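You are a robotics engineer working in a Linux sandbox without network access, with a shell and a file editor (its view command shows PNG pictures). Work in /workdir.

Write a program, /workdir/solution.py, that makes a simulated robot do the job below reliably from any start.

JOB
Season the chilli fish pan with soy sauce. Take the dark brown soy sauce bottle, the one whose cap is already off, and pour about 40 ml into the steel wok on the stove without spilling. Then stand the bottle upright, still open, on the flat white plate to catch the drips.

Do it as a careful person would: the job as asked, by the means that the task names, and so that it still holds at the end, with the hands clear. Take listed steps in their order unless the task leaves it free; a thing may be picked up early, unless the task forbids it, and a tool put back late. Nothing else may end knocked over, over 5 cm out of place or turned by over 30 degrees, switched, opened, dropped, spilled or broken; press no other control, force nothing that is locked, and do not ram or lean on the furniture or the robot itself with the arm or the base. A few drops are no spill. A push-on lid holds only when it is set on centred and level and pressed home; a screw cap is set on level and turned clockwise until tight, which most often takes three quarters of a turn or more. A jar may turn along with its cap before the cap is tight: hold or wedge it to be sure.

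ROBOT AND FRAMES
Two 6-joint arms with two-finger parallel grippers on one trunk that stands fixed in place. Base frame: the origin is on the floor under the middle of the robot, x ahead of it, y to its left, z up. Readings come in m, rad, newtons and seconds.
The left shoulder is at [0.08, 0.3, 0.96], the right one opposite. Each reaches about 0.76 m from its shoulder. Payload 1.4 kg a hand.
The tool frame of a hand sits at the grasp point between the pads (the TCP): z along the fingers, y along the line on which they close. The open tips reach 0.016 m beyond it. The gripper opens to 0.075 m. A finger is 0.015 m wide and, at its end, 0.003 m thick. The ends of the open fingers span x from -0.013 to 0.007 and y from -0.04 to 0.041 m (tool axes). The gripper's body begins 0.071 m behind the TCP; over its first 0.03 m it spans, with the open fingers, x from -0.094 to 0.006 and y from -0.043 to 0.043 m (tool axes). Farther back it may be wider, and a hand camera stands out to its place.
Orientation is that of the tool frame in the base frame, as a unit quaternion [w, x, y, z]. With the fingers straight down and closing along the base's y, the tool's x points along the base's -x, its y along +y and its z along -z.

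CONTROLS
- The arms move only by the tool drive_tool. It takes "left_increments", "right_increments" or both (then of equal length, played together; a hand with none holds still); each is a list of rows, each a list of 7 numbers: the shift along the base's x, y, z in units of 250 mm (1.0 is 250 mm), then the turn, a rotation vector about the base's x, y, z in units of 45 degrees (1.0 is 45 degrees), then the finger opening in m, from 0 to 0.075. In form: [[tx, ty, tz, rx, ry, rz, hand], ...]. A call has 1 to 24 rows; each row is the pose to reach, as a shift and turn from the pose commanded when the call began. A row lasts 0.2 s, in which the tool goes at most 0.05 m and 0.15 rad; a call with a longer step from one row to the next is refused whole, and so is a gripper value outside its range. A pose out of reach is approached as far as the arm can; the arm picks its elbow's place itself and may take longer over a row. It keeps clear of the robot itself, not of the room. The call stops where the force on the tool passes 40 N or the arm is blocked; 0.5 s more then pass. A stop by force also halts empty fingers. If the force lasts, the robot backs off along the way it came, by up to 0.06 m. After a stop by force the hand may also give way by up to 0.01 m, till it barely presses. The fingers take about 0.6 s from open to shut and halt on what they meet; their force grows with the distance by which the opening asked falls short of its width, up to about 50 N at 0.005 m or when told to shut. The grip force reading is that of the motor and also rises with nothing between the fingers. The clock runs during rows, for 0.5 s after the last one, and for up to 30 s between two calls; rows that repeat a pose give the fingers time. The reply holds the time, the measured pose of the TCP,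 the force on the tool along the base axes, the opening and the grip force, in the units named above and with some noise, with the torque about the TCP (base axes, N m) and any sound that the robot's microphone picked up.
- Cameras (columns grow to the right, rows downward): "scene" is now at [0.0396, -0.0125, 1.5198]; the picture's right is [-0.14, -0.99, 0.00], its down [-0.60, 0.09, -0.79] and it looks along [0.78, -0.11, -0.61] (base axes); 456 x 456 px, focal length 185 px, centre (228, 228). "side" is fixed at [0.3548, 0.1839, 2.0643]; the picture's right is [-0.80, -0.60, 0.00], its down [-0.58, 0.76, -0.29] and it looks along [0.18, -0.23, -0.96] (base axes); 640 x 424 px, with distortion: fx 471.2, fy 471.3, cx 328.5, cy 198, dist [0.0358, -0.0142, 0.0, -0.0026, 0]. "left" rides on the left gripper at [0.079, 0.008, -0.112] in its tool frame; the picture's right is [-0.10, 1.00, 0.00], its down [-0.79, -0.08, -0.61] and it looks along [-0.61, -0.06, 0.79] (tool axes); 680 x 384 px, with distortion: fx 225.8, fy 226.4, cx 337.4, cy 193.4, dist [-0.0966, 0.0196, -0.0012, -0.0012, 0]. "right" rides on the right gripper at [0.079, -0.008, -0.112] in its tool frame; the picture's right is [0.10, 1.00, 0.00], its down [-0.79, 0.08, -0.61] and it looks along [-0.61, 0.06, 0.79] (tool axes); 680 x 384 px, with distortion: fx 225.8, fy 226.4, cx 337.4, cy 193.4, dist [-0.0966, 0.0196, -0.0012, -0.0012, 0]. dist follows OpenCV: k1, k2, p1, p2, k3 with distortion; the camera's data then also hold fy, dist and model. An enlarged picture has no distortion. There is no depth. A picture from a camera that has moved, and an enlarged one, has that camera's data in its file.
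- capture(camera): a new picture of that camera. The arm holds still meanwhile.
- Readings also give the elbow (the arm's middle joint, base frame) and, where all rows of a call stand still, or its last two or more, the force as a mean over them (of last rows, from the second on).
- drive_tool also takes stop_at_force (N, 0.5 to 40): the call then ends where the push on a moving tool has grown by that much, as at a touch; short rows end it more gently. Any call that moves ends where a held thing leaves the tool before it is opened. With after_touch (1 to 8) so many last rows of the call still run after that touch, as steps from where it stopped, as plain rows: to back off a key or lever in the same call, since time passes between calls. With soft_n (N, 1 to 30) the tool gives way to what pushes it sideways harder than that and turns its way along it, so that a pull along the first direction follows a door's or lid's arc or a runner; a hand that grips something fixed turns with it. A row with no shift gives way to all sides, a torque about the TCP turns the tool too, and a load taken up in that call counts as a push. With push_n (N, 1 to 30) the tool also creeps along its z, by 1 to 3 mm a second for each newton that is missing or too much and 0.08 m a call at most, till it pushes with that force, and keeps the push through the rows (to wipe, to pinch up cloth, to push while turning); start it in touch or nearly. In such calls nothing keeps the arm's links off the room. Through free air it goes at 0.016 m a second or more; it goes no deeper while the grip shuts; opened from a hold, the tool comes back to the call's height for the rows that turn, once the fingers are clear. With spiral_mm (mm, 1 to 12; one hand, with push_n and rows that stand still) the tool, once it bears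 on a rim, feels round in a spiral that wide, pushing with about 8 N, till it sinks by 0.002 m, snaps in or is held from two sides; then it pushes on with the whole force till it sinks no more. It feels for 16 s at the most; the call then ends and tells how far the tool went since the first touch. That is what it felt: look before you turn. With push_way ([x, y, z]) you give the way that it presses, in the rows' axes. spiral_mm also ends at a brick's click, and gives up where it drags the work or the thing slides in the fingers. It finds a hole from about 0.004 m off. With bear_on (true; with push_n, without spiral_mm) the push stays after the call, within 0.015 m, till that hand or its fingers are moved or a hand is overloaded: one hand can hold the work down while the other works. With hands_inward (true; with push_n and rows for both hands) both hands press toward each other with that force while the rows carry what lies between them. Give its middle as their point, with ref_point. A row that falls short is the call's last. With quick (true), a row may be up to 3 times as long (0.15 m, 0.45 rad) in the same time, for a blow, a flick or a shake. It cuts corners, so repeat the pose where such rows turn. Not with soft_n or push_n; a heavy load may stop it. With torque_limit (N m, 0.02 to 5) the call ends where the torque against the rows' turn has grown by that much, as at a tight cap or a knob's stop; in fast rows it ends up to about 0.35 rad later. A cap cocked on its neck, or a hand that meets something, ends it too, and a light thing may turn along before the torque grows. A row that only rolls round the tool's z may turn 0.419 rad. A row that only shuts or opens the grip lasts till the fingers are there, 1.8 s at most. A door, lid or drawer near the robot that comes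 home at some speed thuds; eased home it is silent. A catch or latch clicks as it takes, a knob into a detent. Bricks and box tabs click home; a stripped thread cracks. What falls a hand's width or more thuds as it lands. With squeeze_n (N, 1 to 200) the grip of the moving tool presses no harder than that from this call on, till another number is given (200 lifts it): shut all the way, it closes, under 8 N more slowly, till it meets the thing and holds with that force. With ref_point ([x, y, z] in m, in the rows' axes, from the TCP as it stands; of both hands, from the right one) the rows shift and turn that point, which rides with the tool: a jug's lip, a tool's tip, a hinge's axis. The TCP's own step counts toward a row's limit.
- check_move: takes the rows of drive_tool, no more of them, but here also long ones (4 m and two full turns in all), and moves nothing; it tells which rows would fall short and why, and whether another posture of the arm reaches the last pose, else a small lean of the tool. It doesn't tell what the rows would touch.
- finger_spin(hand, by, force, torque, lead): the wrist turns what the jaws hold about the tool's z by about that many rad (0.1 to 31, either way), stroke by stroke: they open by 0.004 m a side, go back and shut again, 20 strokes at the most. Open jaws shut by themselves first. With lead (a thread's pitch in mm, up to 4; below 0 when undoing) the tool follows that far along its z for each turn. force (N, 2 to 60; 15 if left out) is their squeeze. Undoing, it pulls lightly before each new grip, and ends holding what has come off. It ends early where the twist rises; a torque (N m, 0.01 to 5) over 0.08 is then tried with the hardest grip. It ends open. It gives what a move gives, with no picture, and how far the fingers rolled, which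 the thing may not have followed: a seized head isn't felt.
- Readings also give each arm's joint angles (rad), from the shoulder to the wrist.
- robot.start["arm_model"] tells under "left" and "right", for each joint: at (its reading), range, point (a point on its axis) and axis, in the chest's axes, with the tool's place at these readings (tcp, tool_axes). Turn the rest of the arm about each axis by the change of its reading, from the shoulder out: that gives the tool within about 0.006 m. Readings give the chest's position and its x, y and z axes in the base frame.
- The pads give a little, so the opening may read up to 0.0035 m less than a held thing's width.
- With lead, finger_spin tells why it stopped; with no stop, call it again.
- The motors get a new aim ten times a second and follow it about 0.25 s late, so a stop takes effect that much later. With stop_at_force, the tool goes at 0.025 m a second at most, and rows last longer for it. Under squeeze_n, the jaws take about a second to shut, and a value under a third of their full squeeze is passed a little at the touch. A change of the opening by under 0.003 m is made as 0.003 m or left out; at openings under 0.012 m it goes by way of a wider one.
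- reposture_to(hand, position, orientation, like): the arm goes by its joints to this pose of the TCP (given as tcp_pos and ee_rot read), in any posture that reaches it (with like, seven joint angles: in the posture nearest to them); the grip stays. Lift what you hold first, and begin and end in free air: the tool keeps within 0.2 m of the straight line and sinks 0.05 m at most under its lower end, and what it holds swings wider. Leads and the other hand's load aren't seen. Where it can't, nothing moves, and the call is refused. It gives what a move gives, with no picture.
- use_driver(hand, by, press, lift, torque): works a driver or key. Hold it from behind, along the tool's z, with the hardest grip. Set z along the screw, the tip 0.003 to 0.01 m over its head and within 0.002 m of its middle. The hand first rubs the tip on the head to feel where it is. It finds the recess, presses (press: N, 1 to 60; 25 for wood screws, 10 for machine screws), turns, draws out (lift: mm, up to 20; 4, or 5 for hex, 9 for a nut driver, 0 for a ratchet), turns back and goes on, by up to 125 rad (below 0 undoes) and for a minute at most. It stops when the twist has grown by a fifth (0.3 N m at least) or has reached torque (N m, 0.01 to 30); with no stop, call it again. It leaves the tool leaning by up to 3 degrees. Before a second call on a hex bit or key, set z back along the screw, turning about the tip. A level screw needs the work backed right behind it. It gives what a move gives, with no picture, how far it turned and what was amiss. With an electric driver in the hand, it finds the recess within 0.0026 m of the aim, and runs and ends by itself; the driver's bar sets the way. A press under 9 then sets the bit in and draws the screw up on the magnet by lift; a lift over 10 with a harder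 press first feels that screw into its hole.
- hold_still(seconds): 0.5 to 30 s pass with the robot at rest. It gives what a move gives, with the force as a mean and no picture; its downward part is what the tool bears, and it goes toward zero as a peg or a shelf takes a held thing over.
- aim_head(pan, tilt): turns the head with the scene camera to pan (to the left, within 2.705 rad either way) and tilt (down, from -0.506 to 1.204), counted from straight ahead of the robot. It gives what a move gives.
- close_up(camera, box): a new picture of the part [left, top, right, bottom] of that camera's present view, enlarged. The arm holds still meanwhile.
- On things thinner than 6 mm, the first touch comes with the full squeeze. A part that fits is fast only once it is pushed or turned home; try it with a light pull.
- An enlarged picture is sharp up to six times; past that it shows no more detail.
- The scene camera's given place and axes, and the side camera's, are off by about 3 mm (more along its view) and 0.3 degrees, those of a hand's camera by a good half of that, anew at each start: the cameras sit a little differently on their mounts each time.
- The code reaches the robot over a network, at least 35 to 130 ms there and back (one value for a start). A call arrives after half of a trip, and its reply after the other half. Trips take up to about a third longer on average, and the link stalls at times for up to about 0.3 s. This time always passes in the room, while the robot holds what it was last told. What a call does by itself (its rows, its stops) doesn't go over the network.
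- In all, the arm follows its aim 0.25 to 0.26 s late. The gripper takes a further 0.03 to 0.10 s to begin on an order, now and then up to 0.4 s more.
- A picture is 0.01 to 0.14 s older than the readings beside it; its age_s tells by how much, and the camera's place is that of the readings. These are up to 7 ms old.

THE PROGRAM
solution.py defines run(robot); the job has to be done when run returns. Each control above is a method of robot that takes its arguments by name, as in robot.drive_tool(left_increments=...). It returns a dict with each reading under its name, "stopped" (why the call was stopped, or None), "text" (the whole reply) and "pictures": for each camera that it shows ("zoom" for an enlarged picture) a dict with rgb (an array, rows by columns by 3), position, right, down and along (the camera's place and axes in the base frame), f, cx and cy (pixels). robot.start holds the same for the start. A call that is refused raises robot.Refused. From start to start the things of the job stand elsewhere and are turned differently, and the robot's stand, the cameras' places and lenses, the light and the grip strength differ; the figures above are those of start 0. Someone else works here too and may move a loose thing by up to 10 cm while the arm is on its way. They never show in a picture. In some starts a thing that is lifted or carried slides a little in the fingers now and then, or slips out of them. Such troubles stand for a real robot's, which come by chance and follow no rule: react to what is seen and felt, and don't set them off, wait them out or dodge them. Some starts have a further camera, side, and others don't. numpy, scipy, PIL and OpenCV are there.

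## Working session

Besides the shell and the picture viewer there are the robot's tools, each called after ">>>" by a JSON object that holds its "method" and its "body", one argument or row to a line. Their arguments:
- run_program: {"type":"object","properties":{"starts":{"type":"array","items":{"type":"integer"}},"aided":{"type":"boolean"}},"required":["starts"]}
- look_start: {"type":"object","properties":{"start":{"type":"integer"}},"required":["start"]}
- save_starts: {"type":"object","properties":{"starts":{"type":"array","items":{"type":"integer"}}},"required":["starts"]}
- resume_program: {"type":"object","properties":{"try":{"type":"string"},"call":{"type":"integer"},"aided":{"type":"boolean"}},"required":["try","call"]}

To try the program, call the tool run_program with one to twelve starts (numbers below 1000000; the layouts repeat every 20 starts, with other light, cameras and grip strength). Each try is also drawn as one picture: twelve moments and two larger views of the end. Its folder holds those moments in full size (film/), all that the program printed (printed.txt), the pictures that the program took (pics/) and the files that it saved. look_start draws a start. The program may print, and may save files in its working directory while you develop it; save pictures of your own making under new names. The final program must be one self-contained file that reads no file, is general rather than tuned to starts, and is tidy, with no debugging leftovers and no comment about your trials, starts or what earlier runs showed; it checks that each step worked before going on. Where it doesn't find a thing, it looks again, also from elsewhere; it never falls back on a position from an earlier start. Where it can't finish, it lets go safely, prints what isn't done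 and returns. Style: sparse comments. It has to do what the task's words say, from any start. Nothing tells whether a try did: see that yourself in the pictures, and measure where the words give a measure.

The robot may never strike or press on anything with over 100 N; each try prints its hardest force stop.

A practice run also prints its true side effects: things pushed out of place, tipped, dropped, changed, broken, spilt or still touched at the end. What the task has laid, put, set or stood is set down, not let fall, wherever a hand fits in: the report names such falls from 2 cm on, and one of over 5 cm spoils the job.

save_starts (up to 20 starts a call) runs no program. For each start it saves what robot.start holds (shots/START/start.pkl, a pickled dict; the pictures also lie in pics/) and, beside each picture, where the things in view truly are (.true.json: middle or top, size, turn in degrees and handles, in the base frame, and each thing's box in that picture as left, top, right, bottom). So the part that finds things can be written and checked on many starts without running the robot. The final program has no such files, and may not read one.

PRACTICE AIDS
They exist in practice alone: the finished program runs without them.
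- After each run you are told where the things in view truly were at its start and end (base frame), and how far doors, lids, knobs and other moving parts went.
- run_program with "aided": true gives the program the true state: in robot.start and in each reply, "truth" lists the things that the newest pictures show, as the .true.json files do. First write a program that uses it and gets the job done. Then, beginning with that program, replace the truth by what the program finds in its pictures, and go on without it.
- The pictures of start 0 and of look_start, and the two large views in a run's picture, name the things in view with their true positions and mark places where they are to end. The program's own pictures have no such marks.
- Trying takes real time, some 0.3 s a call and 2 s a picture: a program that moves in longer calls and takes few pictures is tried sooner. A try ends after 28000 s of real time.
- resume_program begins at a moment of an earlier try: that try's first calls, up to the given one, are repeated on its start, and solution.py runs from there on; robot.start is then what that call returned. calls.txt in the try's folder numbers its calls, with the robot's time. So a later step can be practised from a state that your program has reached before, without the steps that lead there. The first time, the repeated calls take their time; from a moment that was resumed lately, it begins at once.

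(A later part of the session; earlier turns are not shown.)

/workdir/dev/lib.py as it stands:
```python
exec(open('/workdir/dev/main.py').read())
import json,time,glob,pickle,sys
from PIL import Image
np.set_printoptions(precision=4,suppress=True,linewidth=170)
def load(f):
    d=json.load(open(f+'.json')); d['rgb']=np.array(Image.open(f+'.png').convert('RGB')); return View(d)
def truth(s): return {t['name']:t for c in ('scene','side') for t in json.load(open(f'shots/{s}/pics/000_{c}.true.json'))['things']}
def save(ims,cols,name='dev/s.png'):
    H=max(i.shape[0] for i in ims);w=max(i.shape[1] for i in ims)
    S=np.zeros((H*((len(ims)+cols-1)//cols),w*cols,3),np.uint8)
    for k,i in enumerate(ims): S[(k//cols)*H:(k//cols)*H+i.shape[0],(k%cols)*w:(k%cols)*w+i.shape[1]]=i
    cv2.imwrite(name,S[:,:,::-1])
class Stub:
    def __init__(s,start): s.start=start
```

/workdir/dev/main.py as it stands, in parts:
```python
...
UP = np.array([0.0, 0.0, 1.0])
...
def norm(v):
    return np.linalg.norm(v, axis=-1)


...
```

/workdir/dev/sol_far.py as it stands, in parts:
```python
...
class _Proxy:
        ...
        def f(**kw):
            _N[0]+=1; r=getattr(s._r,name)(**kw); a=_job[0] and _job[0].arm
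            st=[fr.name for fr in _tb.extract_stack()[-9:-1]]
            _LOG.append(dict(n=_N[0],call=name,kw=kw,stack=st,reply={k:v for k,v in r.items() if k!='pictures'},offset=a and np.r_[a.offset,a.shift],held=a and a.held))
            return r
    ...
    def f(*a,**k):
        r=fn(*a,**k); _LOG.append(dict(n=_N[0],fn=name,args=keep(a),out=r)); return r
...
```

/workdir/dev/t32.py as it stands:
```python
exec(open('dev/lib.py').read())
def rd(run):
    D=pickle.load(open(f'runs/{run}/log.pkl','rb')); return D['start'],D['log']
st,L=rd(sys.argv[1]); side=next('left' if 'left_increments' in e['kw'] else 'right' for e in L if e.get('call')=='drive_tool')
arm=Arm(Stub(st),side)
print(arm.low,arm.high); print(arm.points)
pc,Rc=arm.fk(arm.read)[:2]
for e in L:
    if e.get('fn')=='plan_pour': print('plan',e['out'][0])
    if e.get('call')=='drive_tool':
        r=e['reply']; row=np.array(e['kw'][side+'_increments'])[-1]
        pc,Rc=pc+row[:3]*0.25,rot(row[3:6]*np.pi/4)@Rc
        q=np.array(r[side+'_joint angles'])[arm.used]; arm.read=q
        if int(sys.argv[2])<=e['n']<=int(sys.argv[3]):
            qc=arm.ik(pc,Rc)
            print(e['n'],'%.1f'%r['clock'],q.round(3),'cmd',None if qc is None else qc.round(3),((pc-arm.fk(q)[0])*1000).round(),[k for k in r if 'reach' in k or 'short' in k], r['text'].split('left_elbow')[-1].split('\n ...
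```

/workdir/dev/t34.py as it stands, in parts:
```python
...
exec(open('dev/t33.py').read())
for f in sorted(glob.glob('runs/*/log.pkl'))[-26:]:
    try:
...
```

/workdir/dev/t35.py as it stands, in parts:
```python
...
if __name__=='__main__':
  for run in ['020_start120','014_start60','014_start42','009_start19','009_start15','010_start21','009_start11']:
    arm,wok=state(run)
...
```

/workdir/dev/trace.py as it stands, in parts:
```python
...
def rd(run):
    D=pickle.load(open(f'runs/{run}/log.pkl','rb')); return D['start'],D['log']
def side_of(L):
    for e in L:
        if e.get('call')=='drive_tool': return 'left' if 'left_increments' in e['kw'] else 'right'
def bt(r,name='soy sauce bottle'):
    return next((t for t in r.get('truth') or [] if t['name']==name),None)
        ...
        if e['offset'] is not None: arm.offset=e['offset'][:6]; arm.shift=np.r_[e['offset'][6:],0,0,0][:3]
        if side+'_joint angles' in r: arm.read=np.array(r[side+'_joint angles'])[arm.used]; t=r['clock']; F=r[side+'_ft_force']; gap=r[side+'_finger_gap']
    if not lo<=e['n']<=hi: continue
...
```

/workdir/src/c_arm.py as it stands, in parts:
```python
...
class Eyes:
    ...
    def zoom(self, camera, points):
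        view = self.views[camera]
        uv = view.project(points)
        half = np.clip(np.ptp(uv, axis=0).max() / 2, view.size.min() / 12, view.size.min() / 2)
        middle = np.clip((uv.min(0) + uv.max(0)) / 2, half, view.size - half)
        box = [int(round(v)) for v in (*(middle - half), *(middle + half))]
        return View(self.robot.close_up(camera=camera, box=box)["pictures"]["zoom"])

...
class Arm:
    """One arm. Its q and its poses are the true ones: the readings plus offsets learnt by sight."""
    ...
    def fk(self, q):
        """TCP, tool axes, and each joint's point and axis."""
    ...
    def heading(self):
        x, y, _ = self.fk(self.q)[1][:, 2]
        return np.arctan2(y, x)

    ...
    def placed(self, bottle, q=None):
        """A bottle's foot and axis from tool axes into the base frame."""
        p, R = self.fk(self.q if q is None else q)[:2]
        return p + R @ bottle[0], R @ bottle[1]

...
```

>>> {"method": "run_program", "body": {
  "starts": [120,100,60],
  "aided": true
}}

```text
start 120: the program ran to its end; ended at 111 s after 115 calls; force stops 1, the hardest at 40 N; side effects: soy bottle tipped; spilled 80 ml or g; soy bottle was dropped, not set down; something was spilt; picture: runs/024_start120/film.png
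truly, at the start (base frame, m): soy sauce bottle middle [0.402, 0.114, 0.994], turned -46.0 degrees; steel kadai middle [0.722, -0.11, 1.076], turned -89.0 degrees; serving plate middle [0.65, 0.15, 0.92], turned -90.0 degrees; back left burner knob middle [0.572, -0.255, 0.954], turned to 0.0 degrees (shut 0.0, open 170.0); back right burner knob middle [0.572, -0.388, 0.954], turned to 0.0 degrees (shut 0.0, open 170.0); front left burner knob middle [0.572, -0.122, 0.954], turned to 0.0 degrees (shut 0.0, open 170.0); bottle cap middle [0.55, 0.45, 0.918], turned -90.0 degrees; front right burner knob middle [0.572, -0.521, 0.954], turned to 0.0 degrees (shut 0.0, open 170.0); igniter button middle [0.59, -0.057, 0.951], slid to -0.0 (shut 0.0, open 0.006); top drawer unit drawer middle [0.612, 0.385, 0.779], slid to 0.0 (shut 0.0, open 0.475); pan support middle [0.717, -0.425, 1.012], turned -41.0 degrees; small burner head middle [0.717, -0.425, 1.008], turned -40.0 degrees; steel skimmer middle [0.658, -0.165, 1.103], turned -142.0 degrees; tablespoon middle [0.53, 0.65, 0.919], turned -90.0 degrees; pan support middle [0.722, -0.11, 1.012], turned -43.0 degrees; second drawer unit drawer middle [0.612, 0.385, 0.635], slid to 0.0 (shut 0.0, open 0.475)
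truly, at the end (base frame, m): soy sauce bottle middle [0.133, 0.521, 0.025], turned -175.0 degrees; steel kadai middle [0.722, -0.11, 1.076], turned -89.0 degrees; serving plate middle [0.65, 0.15, 0.92], turned -90.0 degrees; back left burner knob middle [0.572, -0.255, 0.954], turned to 0.0 degrees (shut 0.0, open 170.0); back right burner knob middle [0.572, -0.388, 0.954], turned to 0.0 degrees (shut 0.0, open 170.0); front left burner knob middle [0.572, -0.122, 0.954], turned to 0.0 degrees (shut 0.0, open 170.0); front right burner knob middle [0.572, -0.521, 0.954], turned to 0.0 degrees (shut 0.0, open 170.0); igniter button middle [0.59, -0.057, 0.951], slid to -0.0 (shut 0.0, open 0.006); pan support middle [0.717, -0.425, 1.012], turned -41.0 degrees; small burner head middle [0.717, -0.425, 1.008], turned -40.0 degrees; steel skimmer middle [0.658, -0.165, 1.103], turned -142.0 degrees; pan support middle [0.722, -0.11, 1.012], turned -43.0 degrees
truly, parts that move: back left burner knob turns from 0 (shut) to 170 (open) degrees: 0 at the start, 0 to 0 on the way, 0 at the end; back right burner knob turns from 0 (shut) to 170 (open) degrees: 0 at the start, 0 to 0 on the way, 0 at the end; front left burner knob turns from 0 (shut) to 170 (open) degrees: 0 at the start, 0 to 0 on the way, 0 at the end; front right burner knob turns from 0 (shut) to 170 (open) degrees: 0 at the start, 0 to 0 on the way, 0 at the end; igniter button slides from 0 (shut) to 6 (open) mm: -0 at the start, -0 to -0 on the way, -0 at the end; top drawer unit drawer slides from 0 (shut) to 475 (open) mm: 0 at the start, 0 to 0 on the way, 0 at the end; second drawer unit drawer slides from 0 (shut) to 475 (open) mm: 0 at the start, 0 to 0 on the way, 0 at the end
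The bottle slid in the fingers; taking it anew.
The bottle slid in the fingers; taking it anew.
Not done: the arm was stopped (stopped in row 2 (left hand): the force on the tool passed its limit at 40 N (the readings are from after the stop); the commanded pose is now the measured one). Poured 0 of 40 ml; the bottle is not on the plate.

start 100: the program ran to its end; ended at 60 s after 50 calls; force stops 1, the hardest at 40 N; side effects: none; picture: runs/024_start100/film.png
truly, at the start (base frame, m): soy sauce bottle middle [0.402, 0.114, 0.994], turned -46.0 degrees; steel kadai middle [0.722, -0.11, 1.076], turned -89.0 degrees; serving plate middle [0.65, 0.15, 0.92], turned -90.0 degrees; back left burner knob middle [0.572, -0.255, 0.954], turned to 0.0 degrees (shut 0.0, open 170.0); back right burner knob middle [0.572, -0.388, 0.954], turned to 0.0 degrees (shut 0.0, open 170.0); front left burner knob middle [0.572, -0.122, 0.954], turned to 0.0 degrees (shut 0.0, open 170.0); bottle cap middle [0.55, 0.45, 0.918], turned -90.0 degrees; front right burner knob middle [0.572, -0.521, 0.954], turned to 0.0 degrees (shut 0.0, open 170.0); igniter button middle [0.59, -0.057, 0.951], slid to -0.0 (shut 0.0, open 0.006); top drawer unit drawer middle [0.612, 0.385, 0.779], slid to 0.0 (shut 0.0, open 0.475); pan support middle [0.717, -0.425, 1.012], turned -41.0 degrees; small burner head middle [0.717, -0.425, 1.008], turned -40.0 degrees; steel skimmer middle [0.658, -0.165, 1.103], turned -142.0 degrees; tablespoon middle [0.53, 0.65, 0.919], turned -90.0 degrees; pan support middle [0.722, -0.11, 1.012], turned -43.0 degrees; second drawer unit drawer middle [0.612, 0.385, 0.635], slid to 0.0 (shut 0.0, open 0.475)
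truly, at the end (base frame, m): soy sauce bottle middle [0.407, 0.11, 0.994], turned -46.0 degrees; steel kadai middle [0.722, -0.11, 1.076], turned -89.0 degrees; serving plate middle [0.65, 0.15, 0.92], turned -90.0 degrees; back left burner knob middle [0.572, -0.255, 0.954], turned to 0.0 degrees (shut 0.0, open 170.0); back right burner knob middle [0.572, -0.388, 0.954], turned to 0.0 degrees (shut 0.0, open 170.0); front left burner knob middle [0.572, -0.122, 0.954], turned to 0.0 degrees (shut 0.0, open 170.0); front right burner knob middle [0.572, -0.521, 0.954], turned to 0.0 degrees (shut 0.0, open 170.0); igniter button middle [0.59, -0.057, 0.951], slid to -0.0 (shut 0.0, open 0.006); pan support middle [0.717, -0.425, 1.012], turned -41.0 degrees; small burner head middle [0.717, -0.425, 1.008], turned -40.0 degrees; steel skimmer middle [0.658, -0.165, 1.103], turned -142.0 degrees; pan support middle [0.722, -0.11, 1.012], turned -43.0 degrees
truly, parts that move: back left burner knob turns from 0 (shut) to 170 (open) degrees: 0 at the start, 0 to 0 on the way, 0 at the end; back right burner knob turns from 0 (shut) to 170 (open) degrees: 0 at the start, 0 to 0 on the way, 0 at the end; front left burner knob turns from 0 (shut) to 170 (open) degrees: 0 at the start, 0 to 0 on the way, 0 at the end; front right burner knob turns from 0 (shut) to 170 (open) degrees: 0 at the start, 0 to 0 on the way, 0 at the end; igniter button slides from 0 (shut) to 6 (open) mm: -0 at the start, -0 to -0 on the way, -0 at the end; top drawer unit drawer slides from 0 (shut) to 475 (open) mm: 0 at the start, 0 to 0 on the way, 0 at the end; second drawer unit drawer slides from 0 (shut) to 475 (open) mm: 0 at the start, 0 to 0 on the way, 0 at the end
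Not done: the arm was stopped (stopped (left hand): the force on the tool passed its limit at 40 N (the readings are from after the stop); the commanded pose is now the measured one). Poured 0 of 40 ml; the bottle is not on the plate.

start 60: the program ran to its end; ended at 173 s after 195 calls; force stops 0; side effects: spilled 7 ml or g; something was spilt; picture: runs/024_start60/film.png
truly, at the start (base frame, m): soy sauce bottle middle [0.402, 0.114, 0.994], turned -46.0 degrees; steel kadai middle [0.722, -0.11, 1.076], turned -89.0 degrees; serving plate middle [0.65, 0.15, 0.92], turned -90.0 degrees; back left burner knob middle [0.572, -0.255, 0.954], turned to 0.0 degrees (shut 0.0, open 170.0); back right burner knob middle [0.572, -0.388, 0.954], turned to 0.0 degrees (shut 0.0, open 170.0); front left burner knob middle [0.572, -0.122, 0.954], turned to 0.0 degrees (shut 0.0, open 170.0); bottle cap middle [0.55, 0.45, 0.918], turned -90.0 degrees; front right burner knob middle [0.572, -0.521, 0.954], turned to 0.0 degrees (shut 0.0, open 170.0); igniter button middle [0.59, -0.057, 0.951], slid to -0.0 (shut 0.0, open 0.006); top drawer unit drawer middle [0.612, 0.385, 0.779], slid to 0.0 (shut 0.0, open 0.475); pan support middle [0.717, -0.425, 1.012], turned -41.0 degrees; small burner head middle [0.717, -0.425, 1.008], turned -40.0 degrees; steel skimmer middle [0.658, -0.165, 1.103], turned -142.0 degrees; tablespoon middle [0.53, 0.65, 0.919], turned -90.0 degrees; pan support middle [0.722, -0.11, 1.012], turned -43.0 degrees; second drawer unit drawer middle [0.612, 0.385, 0.635], slid to 0.0 (shut 0.0, open 0.475)
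truly, at the end (base frame, m): soy sauce bottle middle [0.656, 0.147, 1.0], turned -33.0 degrees; steel kadai middle [0.722, -0.11, 1.076], turned -89.0 degrees; serving plate middle [0.65, 0.15, 0.92], turned -90.0 degrees; back left burner knob middle [0.572, -0.255, 0.954], turned to 0.0 degrees (shut 0.0, open 170.0); back right burner knob middle [0.572, -0.388, 0.954], turned to 0.0 degrees (shut 0.0, open 170.0); front left burner knob middle [0.572, -0.122, 0.954], turned to 0.0 degrees (shut 0.0, open 170.0); front right burner knob middle [0.572, -0.521, 0.954], turned to 0.0 degrees (shut 0.0, open 170.0); igniter button middle [0.59, -0.057, 0.951], slid to -0.0 (shut 0.0, open 0.006); pan support middle [0.717, -0.425, 1.012], turned -41.0 degrees; small burner head middle [0.717, -0.425, 1.008], turned -40.0 degrees; steel skimmer middle [0.658, -0.165, 1.103], turned -142.0 degrees; pan support middle [0.722, -0.11, 1.012], turned -43.0 degrees; large burner head middle [0.722, -0.11, 1.008], turned -15.0 degrees; bottle cap middle [0.55, 0.45, 0.918], turned -90.0 degrees
truly, parts that move: back left burner knob turns from 0 (shut) to 170 (open) degrees: 0 at the start, 0 to 0 on the way, 0 at the end; back right burner knob turns from 0 (shut) to 170 (open) degrees: 0 at the start, 0 to 0 on the way, 0 at the end; front left burner knob turns from 0 (shut) to 170 (open) degrees: 0 at the start, 0 to 0 on the way, 0 at the end; front right burner knob turns from 0 (shut) to 170 (open) degrees: 0 at the start, 0 to 0 on the way, 0 at the end; igniter button slides from 0 (shut) to 6 (open) mm: -0 at the start, -0 to -0 on the way, -0 at the end; top drawer unit drawer slides from 0 (shut) to 475 (open) mm: 0 at the start, 0 to 0 on the way, 0 at the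 end; second drawer unit drawer slides from 0 (shut) to 475 (open) mm: 0 at the start, 0 to 0 on the way, 0 at the end
The bottle slid in the fingers; taking it anew.
The bottle slid in the fingers; taking it anew.
Poured 39 of 116 ml.
Done: the bottle stands open on the plate.
```

```bash
cd /workdir; python dev/t32.py 024_start100 25 33 | tail -n +8 | cut -c1-150;  python dev/t32.py 024_start60 25 70 | tail -n +8| cut -c1-150 | head -20; python dev/trace.py 024_start120 25 120 | cut -c1-190 | grep -v set_down
```

```text
25 23.6 [ 0.534 -0.379  1.986  0.278  1.588  0.026] cmd [ 0.531 -0.382  1.972  0.247  1.583  0.028] [ 3. -2. 15.] [] 
plan [ 0.5791  0.8366  0.5596  0.2194  1.9761 -1.4738]
27 29.7 [ 0.527  0.705  0.642  0.232  1.869 -1.049] cmd [ 0.529  0.701  0.632  0.202  1.876 -1.069] [-2.  1. 15.] [] 
28 31.7 [ 0.564  0.895  0.372  0.243  1.911 -1.164] cmd [ 0.567  0.906  0.365  0.24   1.914 -1.172] [ 1. -3. -3.] [] 
32 38.9 [ 0.541 -0.126  1.602  0.368  1.695 -0.188] cmd [ 0.582 -0.135  1.49   0.385  1.804 -0.164] [-6.  2. 52.] [] 
33 41.2 [ 0.548 -0.351  1.874  0.387  1.639  0.042] cmd [ 0.611 -0.357  1.75   0.444  1.77   0.081] [-7. -0. 47.] [] 
25 22.8 [ 0.546 -0.387  2.257  0.     1.62   0.035] cmd [ 0.545 -0.377  1.981  0.23   1.62   0.033] [ 1. -0. 76.] [] 
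27 23.9 [ 0.55  -0.412  2.293 -0.038  1.625  0.035] cmd [ 0.547 -0.413  2.038  0.18   1.622  0.031] [ 0.  1. 73.] [] 
28 24.8 [ 0.548 -0.419  2.307 -0.052  1.623  0.035] cmd [ 0.545 -0.421  2.055  0.17   1.619  0.029] [ 0.  1. 71.] [] 
29 25.6 [ 0.55  -0.422  2.32  -0.077  1.625  0.035] cmd [ 0.545 -0.421  2.062  0.168  1.618  0.027] [-0.  2. 67.] [] 
30 26.4 [ 0.545 -0.422  2.321 -0.077  1.616  0.031] cmd [ 0.543 -0.415  2.053  0.193  1.615  0.025] [-1.  2. 64.] [] 
31 27.2 [ 0.543 -0.421  2.318 -0.072  1.616  0.031] cmd [ 0.547 -0.409  2.045  0.214  1.621  0.027] [-3.  1. 61.] [] 
32 29.0 [ 0.543 -0.415  2.318 -0.042  1.614  0.031] cmd [ 0.547 -0.409  2.045  0.214  1.621  0.027] [-0.  0. 70.] [] 
33 30.8 [ 0.572 -0.747  2.335  0.284  1.641  0.04 ] cmd [ 0.576 -0.67   2.033  0.488  1.649  0.035] [-1.  1. 72.] [] 
34 32.2 [ 0.578 -0.625  1.911  0.588  1.648  0.038] cmd [ 0.576 -0.474  1.517  0.796  1.649  0.035] [ 1.  0. 77.] [] 
35 33.4 [ 0.628 -0.806  1.908  0.747  1.7    0.059] cmd [ 0.628 -0.629  1.528  0.929  1.696  0.056] [ 0. -1. 70.] [] 
38 35.1 [ 0.579 -0.635  1.92   0.613  1.642  0.044] cmd [ 0.574 -0.484  1.525  0.8    1.64   0.039] [ 3. -1. 82.] [] 
40 36.5 [ 0.574 -0.714  2.15   0.412  1.644  0.04 ] cmd [ 0.57  -0.608  1.822  0.59   1.642  0.037] [ 1.  1. 76.] [] 
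42 38.8 [ 0.567 -0.815  2.587  0.087  1.639  0.042] cmd [ 0.57  -0.778  2.317  0.279  1.642  0.038] [ 2. -1. 74.] [] 
44 40.3 [ 0.555 -0.571  2.599 -0.161  1.625  0.035] cmd [ 0.557 -0.595  2.325  0.09   1.629  0.031] [ 4. -2. 82.] [] 
46 41.8 [ 0.546 -0.363  2.519 -0.295  1.618  0.031] cmd [ 0.548 -0.429  2.278 -0.036  1.623  0.028] [ 3. -2. 80.] [] 
48 43.9 [ 0.548 -0.36   2.519 -0.302  1.621  0.03 ] cmd [ 0.548 -0.429  2.278 -0.036  1.623  0.028] [ 2. -1. 80.] [] 
50 46.0 [ 0.553 -0.41   2.175  0.11   1.625  0.03 ] cmd [ 0.553 -0.306  1.617  0.509  1.628  0.024] [  1.   0. 131.] [] 
52 47.2 [ 0.557 -0.419  2.185  0.103  1.63   0.031] cmd [ 0.558 -0.323  1.65   0.485  1.636  0.021] [  1.   0. 128.] [] 
53 48.0 [ 0.557 -0.428  2.203  0.079  1.63   0.03 ] cmd [ 0.56  -0.331  1.671  0.468  1.638  0.018] [  1.   0. 125.] [] 
54 48.8 [ 0.56  -0.426  2.206  0.072  1.634  0.028] cmd [ 0.561 -0.327  1.671  0.476  1.641  0.016] [  1.   1. 122.] [] 
25 t22.1 <module>.pick_up.line n11 d[ -3   1 141] p[ 398  119 1064] foot z987.5 tilt 4.1 Fz-0.6 g23.0 {'stopped': 'stopped in row 8 (left hand): the held thing left the tool; the commanded p
   26 true-est [-4.  3.  2.] tilt 3 4.1
   26 find_bottle None
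31 t28.5 let_go.back_off.line n6 d[-71  37  30] p[ 318  160 1091] Fz-2.4 g74.9 
32 t29.6 back_off.rise.line n3 d[-1  0 78] p[ 319  162 1172] Fz-5.4 g74.9 
33 t30.6 let_go.park.line n2 d[-39  21  -2] p[ 280  184 1174] Fz4.2 g74.9 
   34 find_bottle [array([0.384, 0.131, 0.908]), array([0.001, 0.003, 1.   ])]
   35 fit_disc [array([0.648, 0.154, 0.929]), np.float64(1.0)]
36 t32.0 pick_up.come_over.line n2 d[ 36 -18  -4] p[ 313  166 1158] Fz-2.5 g74.9 
   37 find_bottle [array([0.384, 0.131, 0.908]), array([0.001, 0.003, 1.   ])]
38 t33.2 pick_up.come_over.line n2 d[  3   0 -42] p[ 316  164 1121] Fz4.1 g74.9 
   39 find_bottle [array([0.384, 0.131, 0.909]), array([0.001, 0.003, 1.   ])]
40 t35.5 pick_up.close_in.line n7 d[   0    1 -105] p[ 315  166 1019] Fz3.6 g74.9 
42 t36.9 pick_up.close_in.line n4 d[ 40 -19 -19] p[350 147 991] Fz-2.0 g74.9 
44 t38.2 pick_up.close_in.line n3 d[ 36 -18  -5] p[389 130 990] Fz-1.2 g74.9 
46 t39.0 pick_up.close_in.line n1 d[-4 -2 -4] p[388 128 991] Fz2.4 g74.9 
48 t39.8 pick_up.close_in.line n1 d[-5  0 -5] p[383 128 983] Fz0.5 g74.9 
50 t41.7 pick_up.grasp.fingers n5 d[0 0 0] p[384 128 984] Fz0.5 g49.4 
52 t44.4 <module>.pick_up.line n11 d[ -3   2 141] p[ 381  130 1061] foot z986.7 tilt 1.3 Fz0.7 g22.8 {'stopped': 'stopped in row 7 (left hand): the held thing left the tool; the commanded po
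   53 true-est [-6.  2.  4.] tilt 1 1.3
   53 find_bottle None
58 t50.9 let_go.back_off.line n6 d[-71  36  30] p[ 308  166 1080] Fz-1.1 g74.9 
59 t52.3 back_off.rise.line n4 d[-1  1 90] p[ 307  167 1171] Fz-5.3 g74.9 
60 t53.2 let_go.park.line n2 d[-27  14  -1] p[ 281  183 1176] Fz0.1 g74.9 
   61 find_bottle [array([0.369, 0.137, 0.91 ]), array([-0.001,  0.003,  1.   ])]
   62 fit_disc [array([0.648, 0.154, 0.929]), np.float64(1.0)]
63 t54.4 pick_up.come_over.line n1 d[ 21 -10  -6] p[ 297  173 1165] Fz-1.6 g74.9 
   64 find_bottle [array([0.369, 0.137, 0.91 ]), array([-0.001,  0.002,  1.   ])]
65 t55.8 pick_up.come_over.line n2 d[  4   0 -50] p[ 303  174 1118] Fz4.1 g74.9 
   66 find_bottle [array([0.369, 0.137, 0.909]), array([-0.   ,  0.002,  1.   ])]
67 t58.0 pick_up.close_in.line n7 d[  -1   -2 -102] p[ 303  172 1012] Fz1.7 g74.9 
69 t59.3 pick_up.close_in.line n3 d[ 38 -20 -11] p[336 152 996] Fz-1.5 g74.9 
71 t60.5 pick_up.close_in.line n3 d[ 37 -16 -11] p[372 138 987] Fz-2.5 g74.9 
73 t62.4 pick_up.grasp.fingers n5 d[0 0 0] p[372 137 988] Fz0.3 g49.0 
75 t65.3 <module>.pick_up.line n11 d[ -2  -1 140] p[ 372  137 1116] foot z1037.8 tilt 2.2 Fz-7.2 g49.0 
   76 true-est [ 1. -2.  1.] tilt 2 2.2
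77 t71.3 pour.reach_over_wok n24 d[266 -78 118] p[ 648   53 1229] foot z1186.5 tilt 57.3 Fz-9.4 g48.2 
78 t73.6 pour.reach_over_wok n9 d[ 40 -23 -27] p[ 690   29 1207] foot z1179.0 tilt 69.7 Fz-6.2 g48.2 
   80 fit_disc [array([ 0.722, -0.104,  1.116]), np.float64(0.567)]
   81 true-est [-8.  3. -7.] tilt 71 69.7
  84 t76.5 tilt 69.8 (71) ml None pour
85 t77.6 dose.tilt_to.turn_joints n2 d[0 1 2] p[ 692   28 1202] foot z1177.9 tilt 71.9 Fz1.8 g48.2 
  88 t78.9 tilt 71.9 (74) ml 106.1 pour
89 t80.1 dose.tilt_to.turn_joints n2 d[0 1 2] p[ 692   29 1199] foot z1178.0 tilt 74.1 Fz-17.6 g48.2 
  92 t81.5 tilt 74.1 (76) ml 104.4 pour
93 t82.5 gauge_below_brim.tilt_to.turn_joints n3 d[0 1 3] p[ 699   25 1162] foot z1141.0 tilt 74.2 Fz3.5 g48.2 {'stopped': 'stopped in row 2 (left hand): the force on the tool passed its lim
94 t83.6 pour.tilt_to.turn_joints n3 d[ 0 -1 -3] p[ 697   28 1176] foot z1151.4 tilt 71.4 Fz4.4 g48.2 
   96 fit_disc [array([0.647, 0.155, 0.929]), np.float64(0.417)]
   97 true-est [-4.  3. -6.] tilt 73 71.4
98 t92.0 give_up.put_back.hover n24 d[-249   83   -4] p[ 440  112 1161] foot z1084.2 tilt 12.5 Fz-1.9 g47.3 
99 t94.3 give_up.put_back.hover n9 d[-66  20 -44] p[ 371  133 1122] foot z1043.1 tilt 1.7 Fz-0.4 g47.3 
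   100 true-est [-6.  1. -1.] tilt 3 1.7
   101 true-est [ 1. -3. -0.] tilt 3 2.3
112 t107.6 let_go.back_off.line n6 d[-73  38  31] p[ 316  166 1022] Fz1.4 g74.9 
113 t109.4 back_off.rise.line n6 d[ -1   1 148] p[ 315  167 1166] Fz-6.1 g74.9 
114 t110.3 let_go.park.line n2 d[-34  18   4] p[ 282  185 1171] Fz0.1 g74.9 
115 t111.1 give_up.rise.line n1 d[0 0 0] p[ 281  185 1172] Fz-0.6 g74.9 
offset [-0.1  0.1  0.7  4.4  0.3 -0.3] [14.  2. -2.]
```

```bash
cd /workdir; python dev/trace.py 024_start120 23 31 | cut -c1-120; python dev/trace.py 024_start120 52 58 | cut -c1-120; python dev/trace.py 024_start120 102 112 | cut -c1-120; python dev/trace.py 024_start60 23 200 | cut -c1-130 | grep -v "close_in\|come_over\|fit_disc" | awk 'NR<62' | grep -v "ml .* dose\|ml .* pour"; python - <<'EOF'
exec(open('/workdir/dev/lib.py').read())
ims=[np.array(Image.open(f).convert('RGB')) for f in sorted(glob.glob('/workdir/runs/024_start120/pics/*zoom.png')) if json.load(open(f[:-4]+'.json'))['f']>1000 and json.load(open(f[:-4]+'.json'))['position'][2]>1.45]
save([cv2.resize(ims[i],(300,300)) for i in (0,3,-1)],3)
EOF
```

```text
23 t19.6 pick_up.grasp.fingers n5 d[0 0 0] p[402 116 986] Fz0.3 g48.5 
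25 t22.1 <module>.pick_up.line n11 d[ -3   1 141] p[ 398  119 1064] foot z987.5 tilt 4.1 Fz-0.6 g23.0 {'stopped': 'stopp
   26 true-est [-4.  3.  2.] tilt 3 4.1
   26 find_bottle None
27 t23.2 put_back.set_down.line n1 d[-11   5  -2] p[ 390  122 1064] foot z909.0 tilt 0.2 Fz2.0 g23.0 
28 t24.1 put_back.set_down.line n1 d[-3  1 -3] p[ 389  122 1064] foot z909.1 tilt 0.8 Fz2.6 g23.0 
29 t24.8 put_back.set_down.line n1 d[-1  1 -3] p[ 389  123 1064] foot z908.8 tilt 0.8 Fz2.2 g23.0 
30 t26.7 set_down.let_go.fingers n5 d[0 0 0] p[ 389  123 1064] Fz1.7 g74.9 
31 t28.5 let_go.back_off.line n6 d[-71  37  30] p[ 318  160 1091] Fz-2.4 g74.9 
offset [-0.1  0.1  0.7  4.4  0.3 -0.3] [14.  2. -2.]
52 t44.4 <module>.pick_up.line n11 d[ -3   2 141] p[ 381  130 1061] foot z986.7 tilt 1.3 Fz0.7 g22.8 {'stopped': 'stoppe
   53 true-est [-6.  2.  4.] tilt 1 1.3
   53 find_bottle None
54 t45.5 put_back.set_down.line n1 d[-3  2 -3] p[ 379  131 1062] foot z906.6 tilt 0.1 Fz4.2 g22.8 
55 t46.3 put_back.set_down.line n1 d[-1  0 -3] p[ 378  130 1061] foot z905.9 tilt 0.7 Fz4.3 g22.8 
56 t47.0 put_back.set_down.line n1 d[ 0  1 -3] p[ 379  130 1060] foot z905.4 tilt 0.7 Fz3.3 g22.8 
57 t49.2 set_down.let_go.fingers n5 d[0 0 0] p[ 378  131 1060] Fz1.8 g74.9 
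58 t50.9 let_go.back_off.line n6 d[-71  36  30] p[ 308  166 1080] Fz-1.1 g74.9 
offset [-0.1  0.1  0.7  4.4  0.3 -0.3] [14.  2. -2.]
102 t98.1 put_back.set_down.line n15 d[  13   -3 -118] p[ 378  132 1005] foot z926.3 tilt 0.5 Fz0.9 g46.6 
103 t98.8 put_back.set_down.line n1 d[ 4 -1 -3] p[381 131 999] foot z920.2 tilt 0.7 Fz-0.1 g46.6 
104 t99.6 put_back.set_down.line n1 d[ 1 -1 -3] p[383 129 999] foot z920.2 tilt 0.8 Fz1.0 g46.6 
105 t100.3 put_back.set_down.line n1 d[ 0  1 -3] p[383 130 995] foot z916.4 tilt 0.3 Fz-0.8 g46.6 
106 t101.1 put_back.set_down.line n1 d[-1  0 -3] p[383 130 995] foot z916.2 tilt 0.3 Fz1.2 g46.6 
107 t101.8 put_back.set_down.line n1 d[-1  0 -3] p[381 131 990] foot z911.8 tilt 0.4 Fz0.6 g46.6 
108 t102.6 put_back.set_down.line n1 d[ 1 -1 -3] p[382 130 990] foot z910.9 tilt 0.1 Fz1.5 g46.6 
109 t103.3 put_back.set_down.line n1 d[ 0  0 -3] p[383 128 990] foot z911.4 tilt 0.9 Fz3.8 g46.6 
110 t104.1 put_back.set_down.line n1 d[-1  2 -3] p[384 130 989] foot z910.7 tilt 1.0 Fz2.1 g46.6 
111 t105.8 set_down.let_go.fingers n5 d[0 0 0] p[384 130 989] Fz0.5 g74.9 
112 t107.6 let_go.back_off.line n6 d[-73  38  31] p[ 316  166 1022] Fz1.4 g74.9 
offset [-0.1  0.1  0.7  4.4  0.3 -0.3] [14.  2. -2.]
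23 t20.9 pick_up.grasp.fingers n5 d[0 0 0] p[412 113 986] Fz0.2 g48.3 
25 t22.8 <module>.pick_up.line n11 d[ -2   1 140] p[ 411  113 1054] foot z978.3 tilt 1.6 Fz-0.9 g23.7 {'stopped': 'stopped in row 
   26 true-est [-13.   3.   9.] tilt 1 1.6
   26 find_bottle None
27 t23.9 put_back.set_down.line n1 d[-4  2 -3] p[ 408  114 1054] foot z901.7 tilt 0.1 Fz2.5 g23.7 
28 t24.8 put_back.set_down.line n1 d[-1  1 -3] p[ 408  115 1053] foot z900.6 tilt 0.4 Fz2.5 g23.7 
29 t25.6 put_back.set_down.line n1 d[ 0  0 -3] p[ 408  114 1053] foot z900.9 tilt 1.2 Fz2.2 g23.7 
30 t26.4 put_back.set_down.line n1 d[-1  1 -3] p[ 408  115 1053] foot z900.4 tilt 1.1 Fz2.5 g23.7 
31 t27.2 put_back.set_down.line n1 d[-1  0 -3] p[ 409  116 1053] foot z900.4 tilt 1.0 Fz1.1 g23.7 
32 t29.0 set_down.let_go.fingers n5 d[0 0 0] p[ 406  117 1044] Fz0.2 g74.3 
33 t30.8 let_go.back_off.line n6 d[-71  38  30] p[ 336  154 1073] Fz-0.4 g74.3 
34 t32.2 back_off.rise.line n4 d[-1  1 96] p[ 334  154 1164] Fz-3.6 g74.3 
35 t33.4 let_go.park.line n3 d[-54  28   5] p[ 282  183 1177] Fz3.9 g74.3 
   36 find_bottle [array([0.397, 0.119, 0.914]), array([-0.007, -0.001,  1.   ])]
   39 find_bottle [array([0.397, 0.119, 0.914]), array([-0.007, -0.002,  1.   ])]
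   41 find_bottle [array([0.398, 0.119, 0.914]), array([-0.007, -0.002,  1.   ])]
48 t43.9 pick_up.grasp.fingers n5 d[0 0 0] p[404 117 988] Fz-0.6 g47.8 
50 t46.0 <module>.pick_up.line n11 d[ -1   0 140] p[ 405  115 1077] foot z998.8 tilt 0.6 Fz0.4 g22.8 {'stopped': 'stopped in row 7
   51 true-est [ -9.   2. -12.] tilt 1 0.6
   51 find_bottle None
52 t47.2 put_back.set_down.line n1 d[-2  0 -3] p[ 403  115 1077] foot z921.6 tilt 0.3 Fz3.4 g22.8 
53 t48.0 put_back.set_down.line n1 d[ 0  0 -3] p[ 403  115 1076] foot z921.4 tilt 0.7 Fz4.4 g22.8 
54 t48.8 put_back.set_down.line n1 d[ 0  0 -3] p[ 403  115 1076] foot z920.8 tilt 0.8 Fz1.3 g22.8 
55 t49.6 put_back.set_down.line n1 d[ 0  1 -3] p[ 403  115 1076] foot z920.8 tilt 0.8 Fz2.3 g22.8 
56 t50.4 put_back.set_down.line n1 d[ 0  1 -3] p[ 404  115 1076] foot z920.8 tilt 0.8 Fz0.7 g22.8 
57 t52.6 set_down.let_go.fingers n5 d[0 0 0] p[ 402  116 1067] Fz2.3 g75.0 
58 t54.4 let_go.back_off.line n6 d[-72  37  30] p[ 332  152 1095] Fz1.3 g75.0 
59 t55.6 back_off.rise.line n3 d[-1  0 75] p[ 330  155 1166] Fz-4.3 g75.0 
60 t56.9 let_go.park.line n3 d[-51  27   4] p[ 281  181 1171] Fz2.0 g75.0 
   61 find_bottle [array([0.394, 0.122, 0.914]), array([-0.008, -0.002,  1.   ])]
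   64 find_bottle [array([0.394, 0.122, 0.914]), array([-0.007, -0.002,  1.   ])]
   66 find_bottle [array([0.394, 0.122, 0.914]), array([-0.007, -0.002,  1.   ])]
73 t66.9 pick_up.grasp.fingers n5 d[0 0 0] p[399 121 987] Fz-0.5 g48.8 
75 t69.8 <module>.pick_up.line n11 d[ -2   1 140] p[ 398  121 1114] foot z1038.0 tilt 2.3 Fz-5.0 g48.8 
   76 true-est [-9.  1. -1.] tilt 2 2.3
77 t75.9 pour.reach_over_wok n24 d[272 -52 107] p[ 682   66 1220] foot z1183.0 tilt 62.1 Fz-5.0 g46.7 
78 t78.1 pour.reach_over_wok n8 d[ 20 -36 -16] p[ 703   28 1204] foot z1175.7 tilt 69.3 Fz-6.7 g46.0 
   81 true-est [-30.  13.  -9.] tilt 69 69.3
82 t82.4 pour.reach_over_wok n8 d[-5 20 -6] p[ 701   44 1201] foot z1172.4 tilt 70.4 Fz2.5 g46.0 
   85 true-est [-13.  -0.  -5.] tilt 71 70.5
89 t86.7 dose.tilt_to.turn_joints n2 d[0 1 2] p[ 703   44 1193] foot z1167.5 tilt 72.8 Fz2.7 g46.0 
93 t89.3 dose.tilt_to.turn_joints n2 d[0 1 2] p[ 701   46 1201] foot z1179.0 tilt 75.0 Fz-6.9 g46.0 
150 t126.3 pour.dose.turn_joints n2 d[ 0  0 -3] p[ 704   44 1200] foot z1190.6 tilt 83.3 Fz3.7 g46.0 
```

View /workdir/dev/s.png

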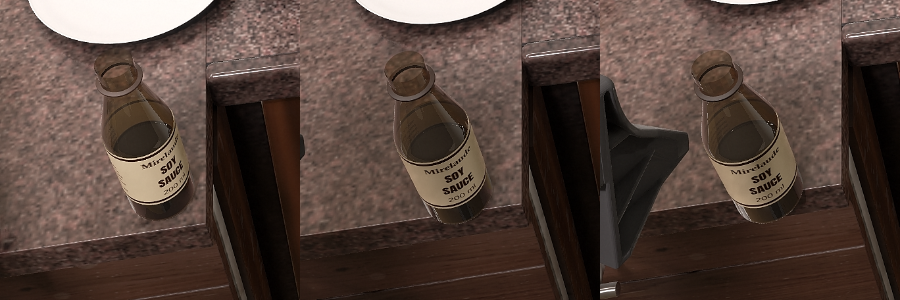

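```bash
cd /workdir; cat > dev/t41.py <<'EOF'
__name__='x'
exec(open('dev/trace.py').read())
def slips(run):
    st,L=rd(run); side=side_of(L); arm=Arm(Stub(st),side); last=None; state=0
    for e in L:
        if 'call' not in e: continue
        r=e['reply']; b=bt(r)
        if e['offset'] is not None: arm.offset=e['offset'][:6]; arm.shift=np.r_[e['offset'][6:],0,0,0][:3]
        if side+'_joint angles' in r: arm.read=np.array(r[side+'_joint angles'])[arm.used]
        p,R=arm.fk(arm.q)[:2]
        if 'left the tool' in (r.get('stopped') or ''):
            state=1; o=np.array(last['centre']); h=heading(arm.heading()); B=np.array([h,np.cross(UP,h),UP]); line=f"{run} {e['n']} gap {r[side+'_finger_gap']*1000:.0f} grasp tcp {(B@(p0-o)*1000).round()} tcp {(B@(p-o)*1000).round()}"
        elif state==1 and b: line+=f" bottle {(B@(b['centre']-o)*1000).round()} t{b['tilt']}"; state=2
        elif state==2 and 'fingers' in e['stack']: line+=f" tcp {(B@(p-o)*1000).round()}"; state=3
        elif state==3 and b: print(line,f"after {(B@(b['centre']-o)*1000).round()}"); state=0
        if b: last=b; p0=p
def lips(run):
    st,L=rd(run); side=side_of(L); arm=Arm(Stub(st),side); out=[]; wok=np.array(bt(st,'steel kadai')['centre'])
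    for e in L:
        if 'call' not in e: continue
        r=e['reply']; b=bt(r)
        if e['offset'] is not None: arm.offset=e['offset'][:6]; arm.shift=np.r_[e['offset'][6:],0,0,0][:3]
        if side+'_joint angles' in r: arm.read=np.array(r[side+'_joint angles'])[arm.used]
        if b and 'trickle' in e['stack'] and e['held']:
            f,a=arm.placed(e['held']); out.append(np.r_[norm((b['centre']+0.084*a-wok)[:2]),norm((f+0.168*a-wok)[:2]),b['centre'][2],arm.read[2]]*1000)
    if out: print(run,'true off, est off, z, elbow',np.median(out,0).round(),'max',np.max(out,0)[:2].round())
if sys.argv[1:]:
    for run in sys.argv[1:]: slips(run); lips(run)
else:
  for f in sorted(glob.glob('runs/*/log.pkl')):
    run=f.split('/')[1]
    if int(run[:3])>=8:
        try: slips(run)
        except Exception as x: print(run,repr(x))
  for run in ('024_start60','014_start60','014_start40','014_start42','011_start22','009_start19','009_start20','010_start21'): lips(run)
EOF
python dev/t41.py
```

```text
008_start5 22 gap 23 grasp tcp [ 5. -2. -6.] tcp [ 5. -2. 66.] bottle [-6.  3.  0.] t0 tcp [-2.  1. -9.] after [-6.  4.  0.]
008_start9 20 gap 23 grasp tcp [-3. -2. -7.] tcp [-0. -4. 71.] bottle [-8.  4.  0.] t0 tcp [-13.   1.  -9.] after [-8.  4.  0.]
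009_start18 22 gap 23 grasp tcp [15.  9. -4.] tcp [14.  8. 64.] bottle [-9. -1.  0.] t1 tcp [12. 10. 61.] after [-10.  -3.   0.]
009_start5 22 gap 24 grasp tcp [ 4. -0. -7.] tcp [ 7.  0. 73.] bottle [4. 1. 0.] t1 tcp [ 8. -1. 69.] after [2. 2. 0.]
010_start21 34 gap 0 grasp tcp [ 9.  4. -7.] tcp [14.  2. 92.] bottle [-1. -3.  0.] t0 tcp [ 5.  2. -5.] after [-1. -3.  0.]
024_start120 25 gap 23 grasp tcp [-1.  1. -8.] tcp [-6.  2. 70.] bottle [-18.   3.   1.] t3 tcp [-16.   1.  70.] after [-22.   4.   0.]
024_start120 52 gap 23 grasp tcp [ -1.   1. -10.] tcp [-4.  1. 67.] bottle [-15.   0.   0.] t1 tcp [-7.  1. 66.] after [-15.   1.   0.]
024_start60 25 gap 24 grasp tcp [ 9.  5. -8.] tcp [ 8.  5. 60.] bottle [-10.   0.   0.] t1 tcp [ 1.  5. 50.] after [-13.   0.   0.]
024_start60 50 gap 23 grasp tcp [12.  4. -6.] tcp [14.  3. 83.] bottle [-3. -1.  0.] t1 tcp [12.  3. 73.] after [-4.  1.  0.]
024_start60 true off, est off, z, elbow [ 121.  113. 1203.  532.] max [126. 117.]
014_start60 true off, est off, z, elbow [ 113.  101. 1198.  482.] max [117. 104.]
014_start40 true off, est off, z, elbow [ 110.  102. 1203.  494.] max [120. 108.]
014_start42 true off, est off, z, elbow [ 108.  110. 1213.  494.] max [109. 110.]
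011_start22 true off, est off, z, elbow [ 113.  115. 1207.  504.] max [114. 116.]
009_start19 true off, est off, z, elbow [  83.   87. 1218.  525.] max [85. 89.]
009_start20 true off, est off, z, elbow [ 114.  111. 1206.  492.] max [122. 118.]
010_start21 true off, est off, z, elbow [  75.   75. 1212.  717.] max [75. 76.]
```

```bash
cd /workdir && ls && ls dev && wc -l src/*.py && cat dev/build.sh
```

```text
dev
pics
runs
shots
solution.py
src
start0
build.sh
cam.py
coll.py
common.py
d1.py
e1.py
e2.py
exp1.py
exp2.py
g1.py
g2.py
g3.py
g4.py
g5.py
gset.py
kin.py
l1.py
lib.py
liq.py
lsheet.py
main.py
p1.py
p2.py
plan.py
s.png
s1.png
scenes0.png
scenes1.png
see.py
sheet.py
sides.png
sight.pkl
sol_far.py
solution_v16.py
solution_v18.py
solution_v19.py
summ.py
t1.py
t10.py
t11.py
t12.py
t13.py
t14.py
t15.py
t2.py
t20.py
t21.py
t22.py
t23.py
t24.py
t25.py
t26.py
t27.py
t28.py
t29.py
t3.py
t30.py
t31.py
t32.py
t33.py
t34.py
t35.py
t36.py
t37.py
t38.py
t39.py
t4.py
t40.py
t41.py
t5.py
t7.py
t8.py
t9.py
trace.py
v1.py
wrap.py
x_far.py
x_look.py
x_moved.py
x_reach.py
x_spill.py
z.png
zooms.pkl
  160 src/a_base.py
  236 src/b_see.py
  360 src/c_arm.py
  346 src/d_job.py
 1102 total
cd /workdir; cat src/a_base.py src/b_see.py src/c_arm.py src/d_job.py > dev/main.py
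if [ "$1" = final ]; then cp dev/main.py solution.py; else cat dev/main.py dev/wrap.py $1 > solution.py; fi
```

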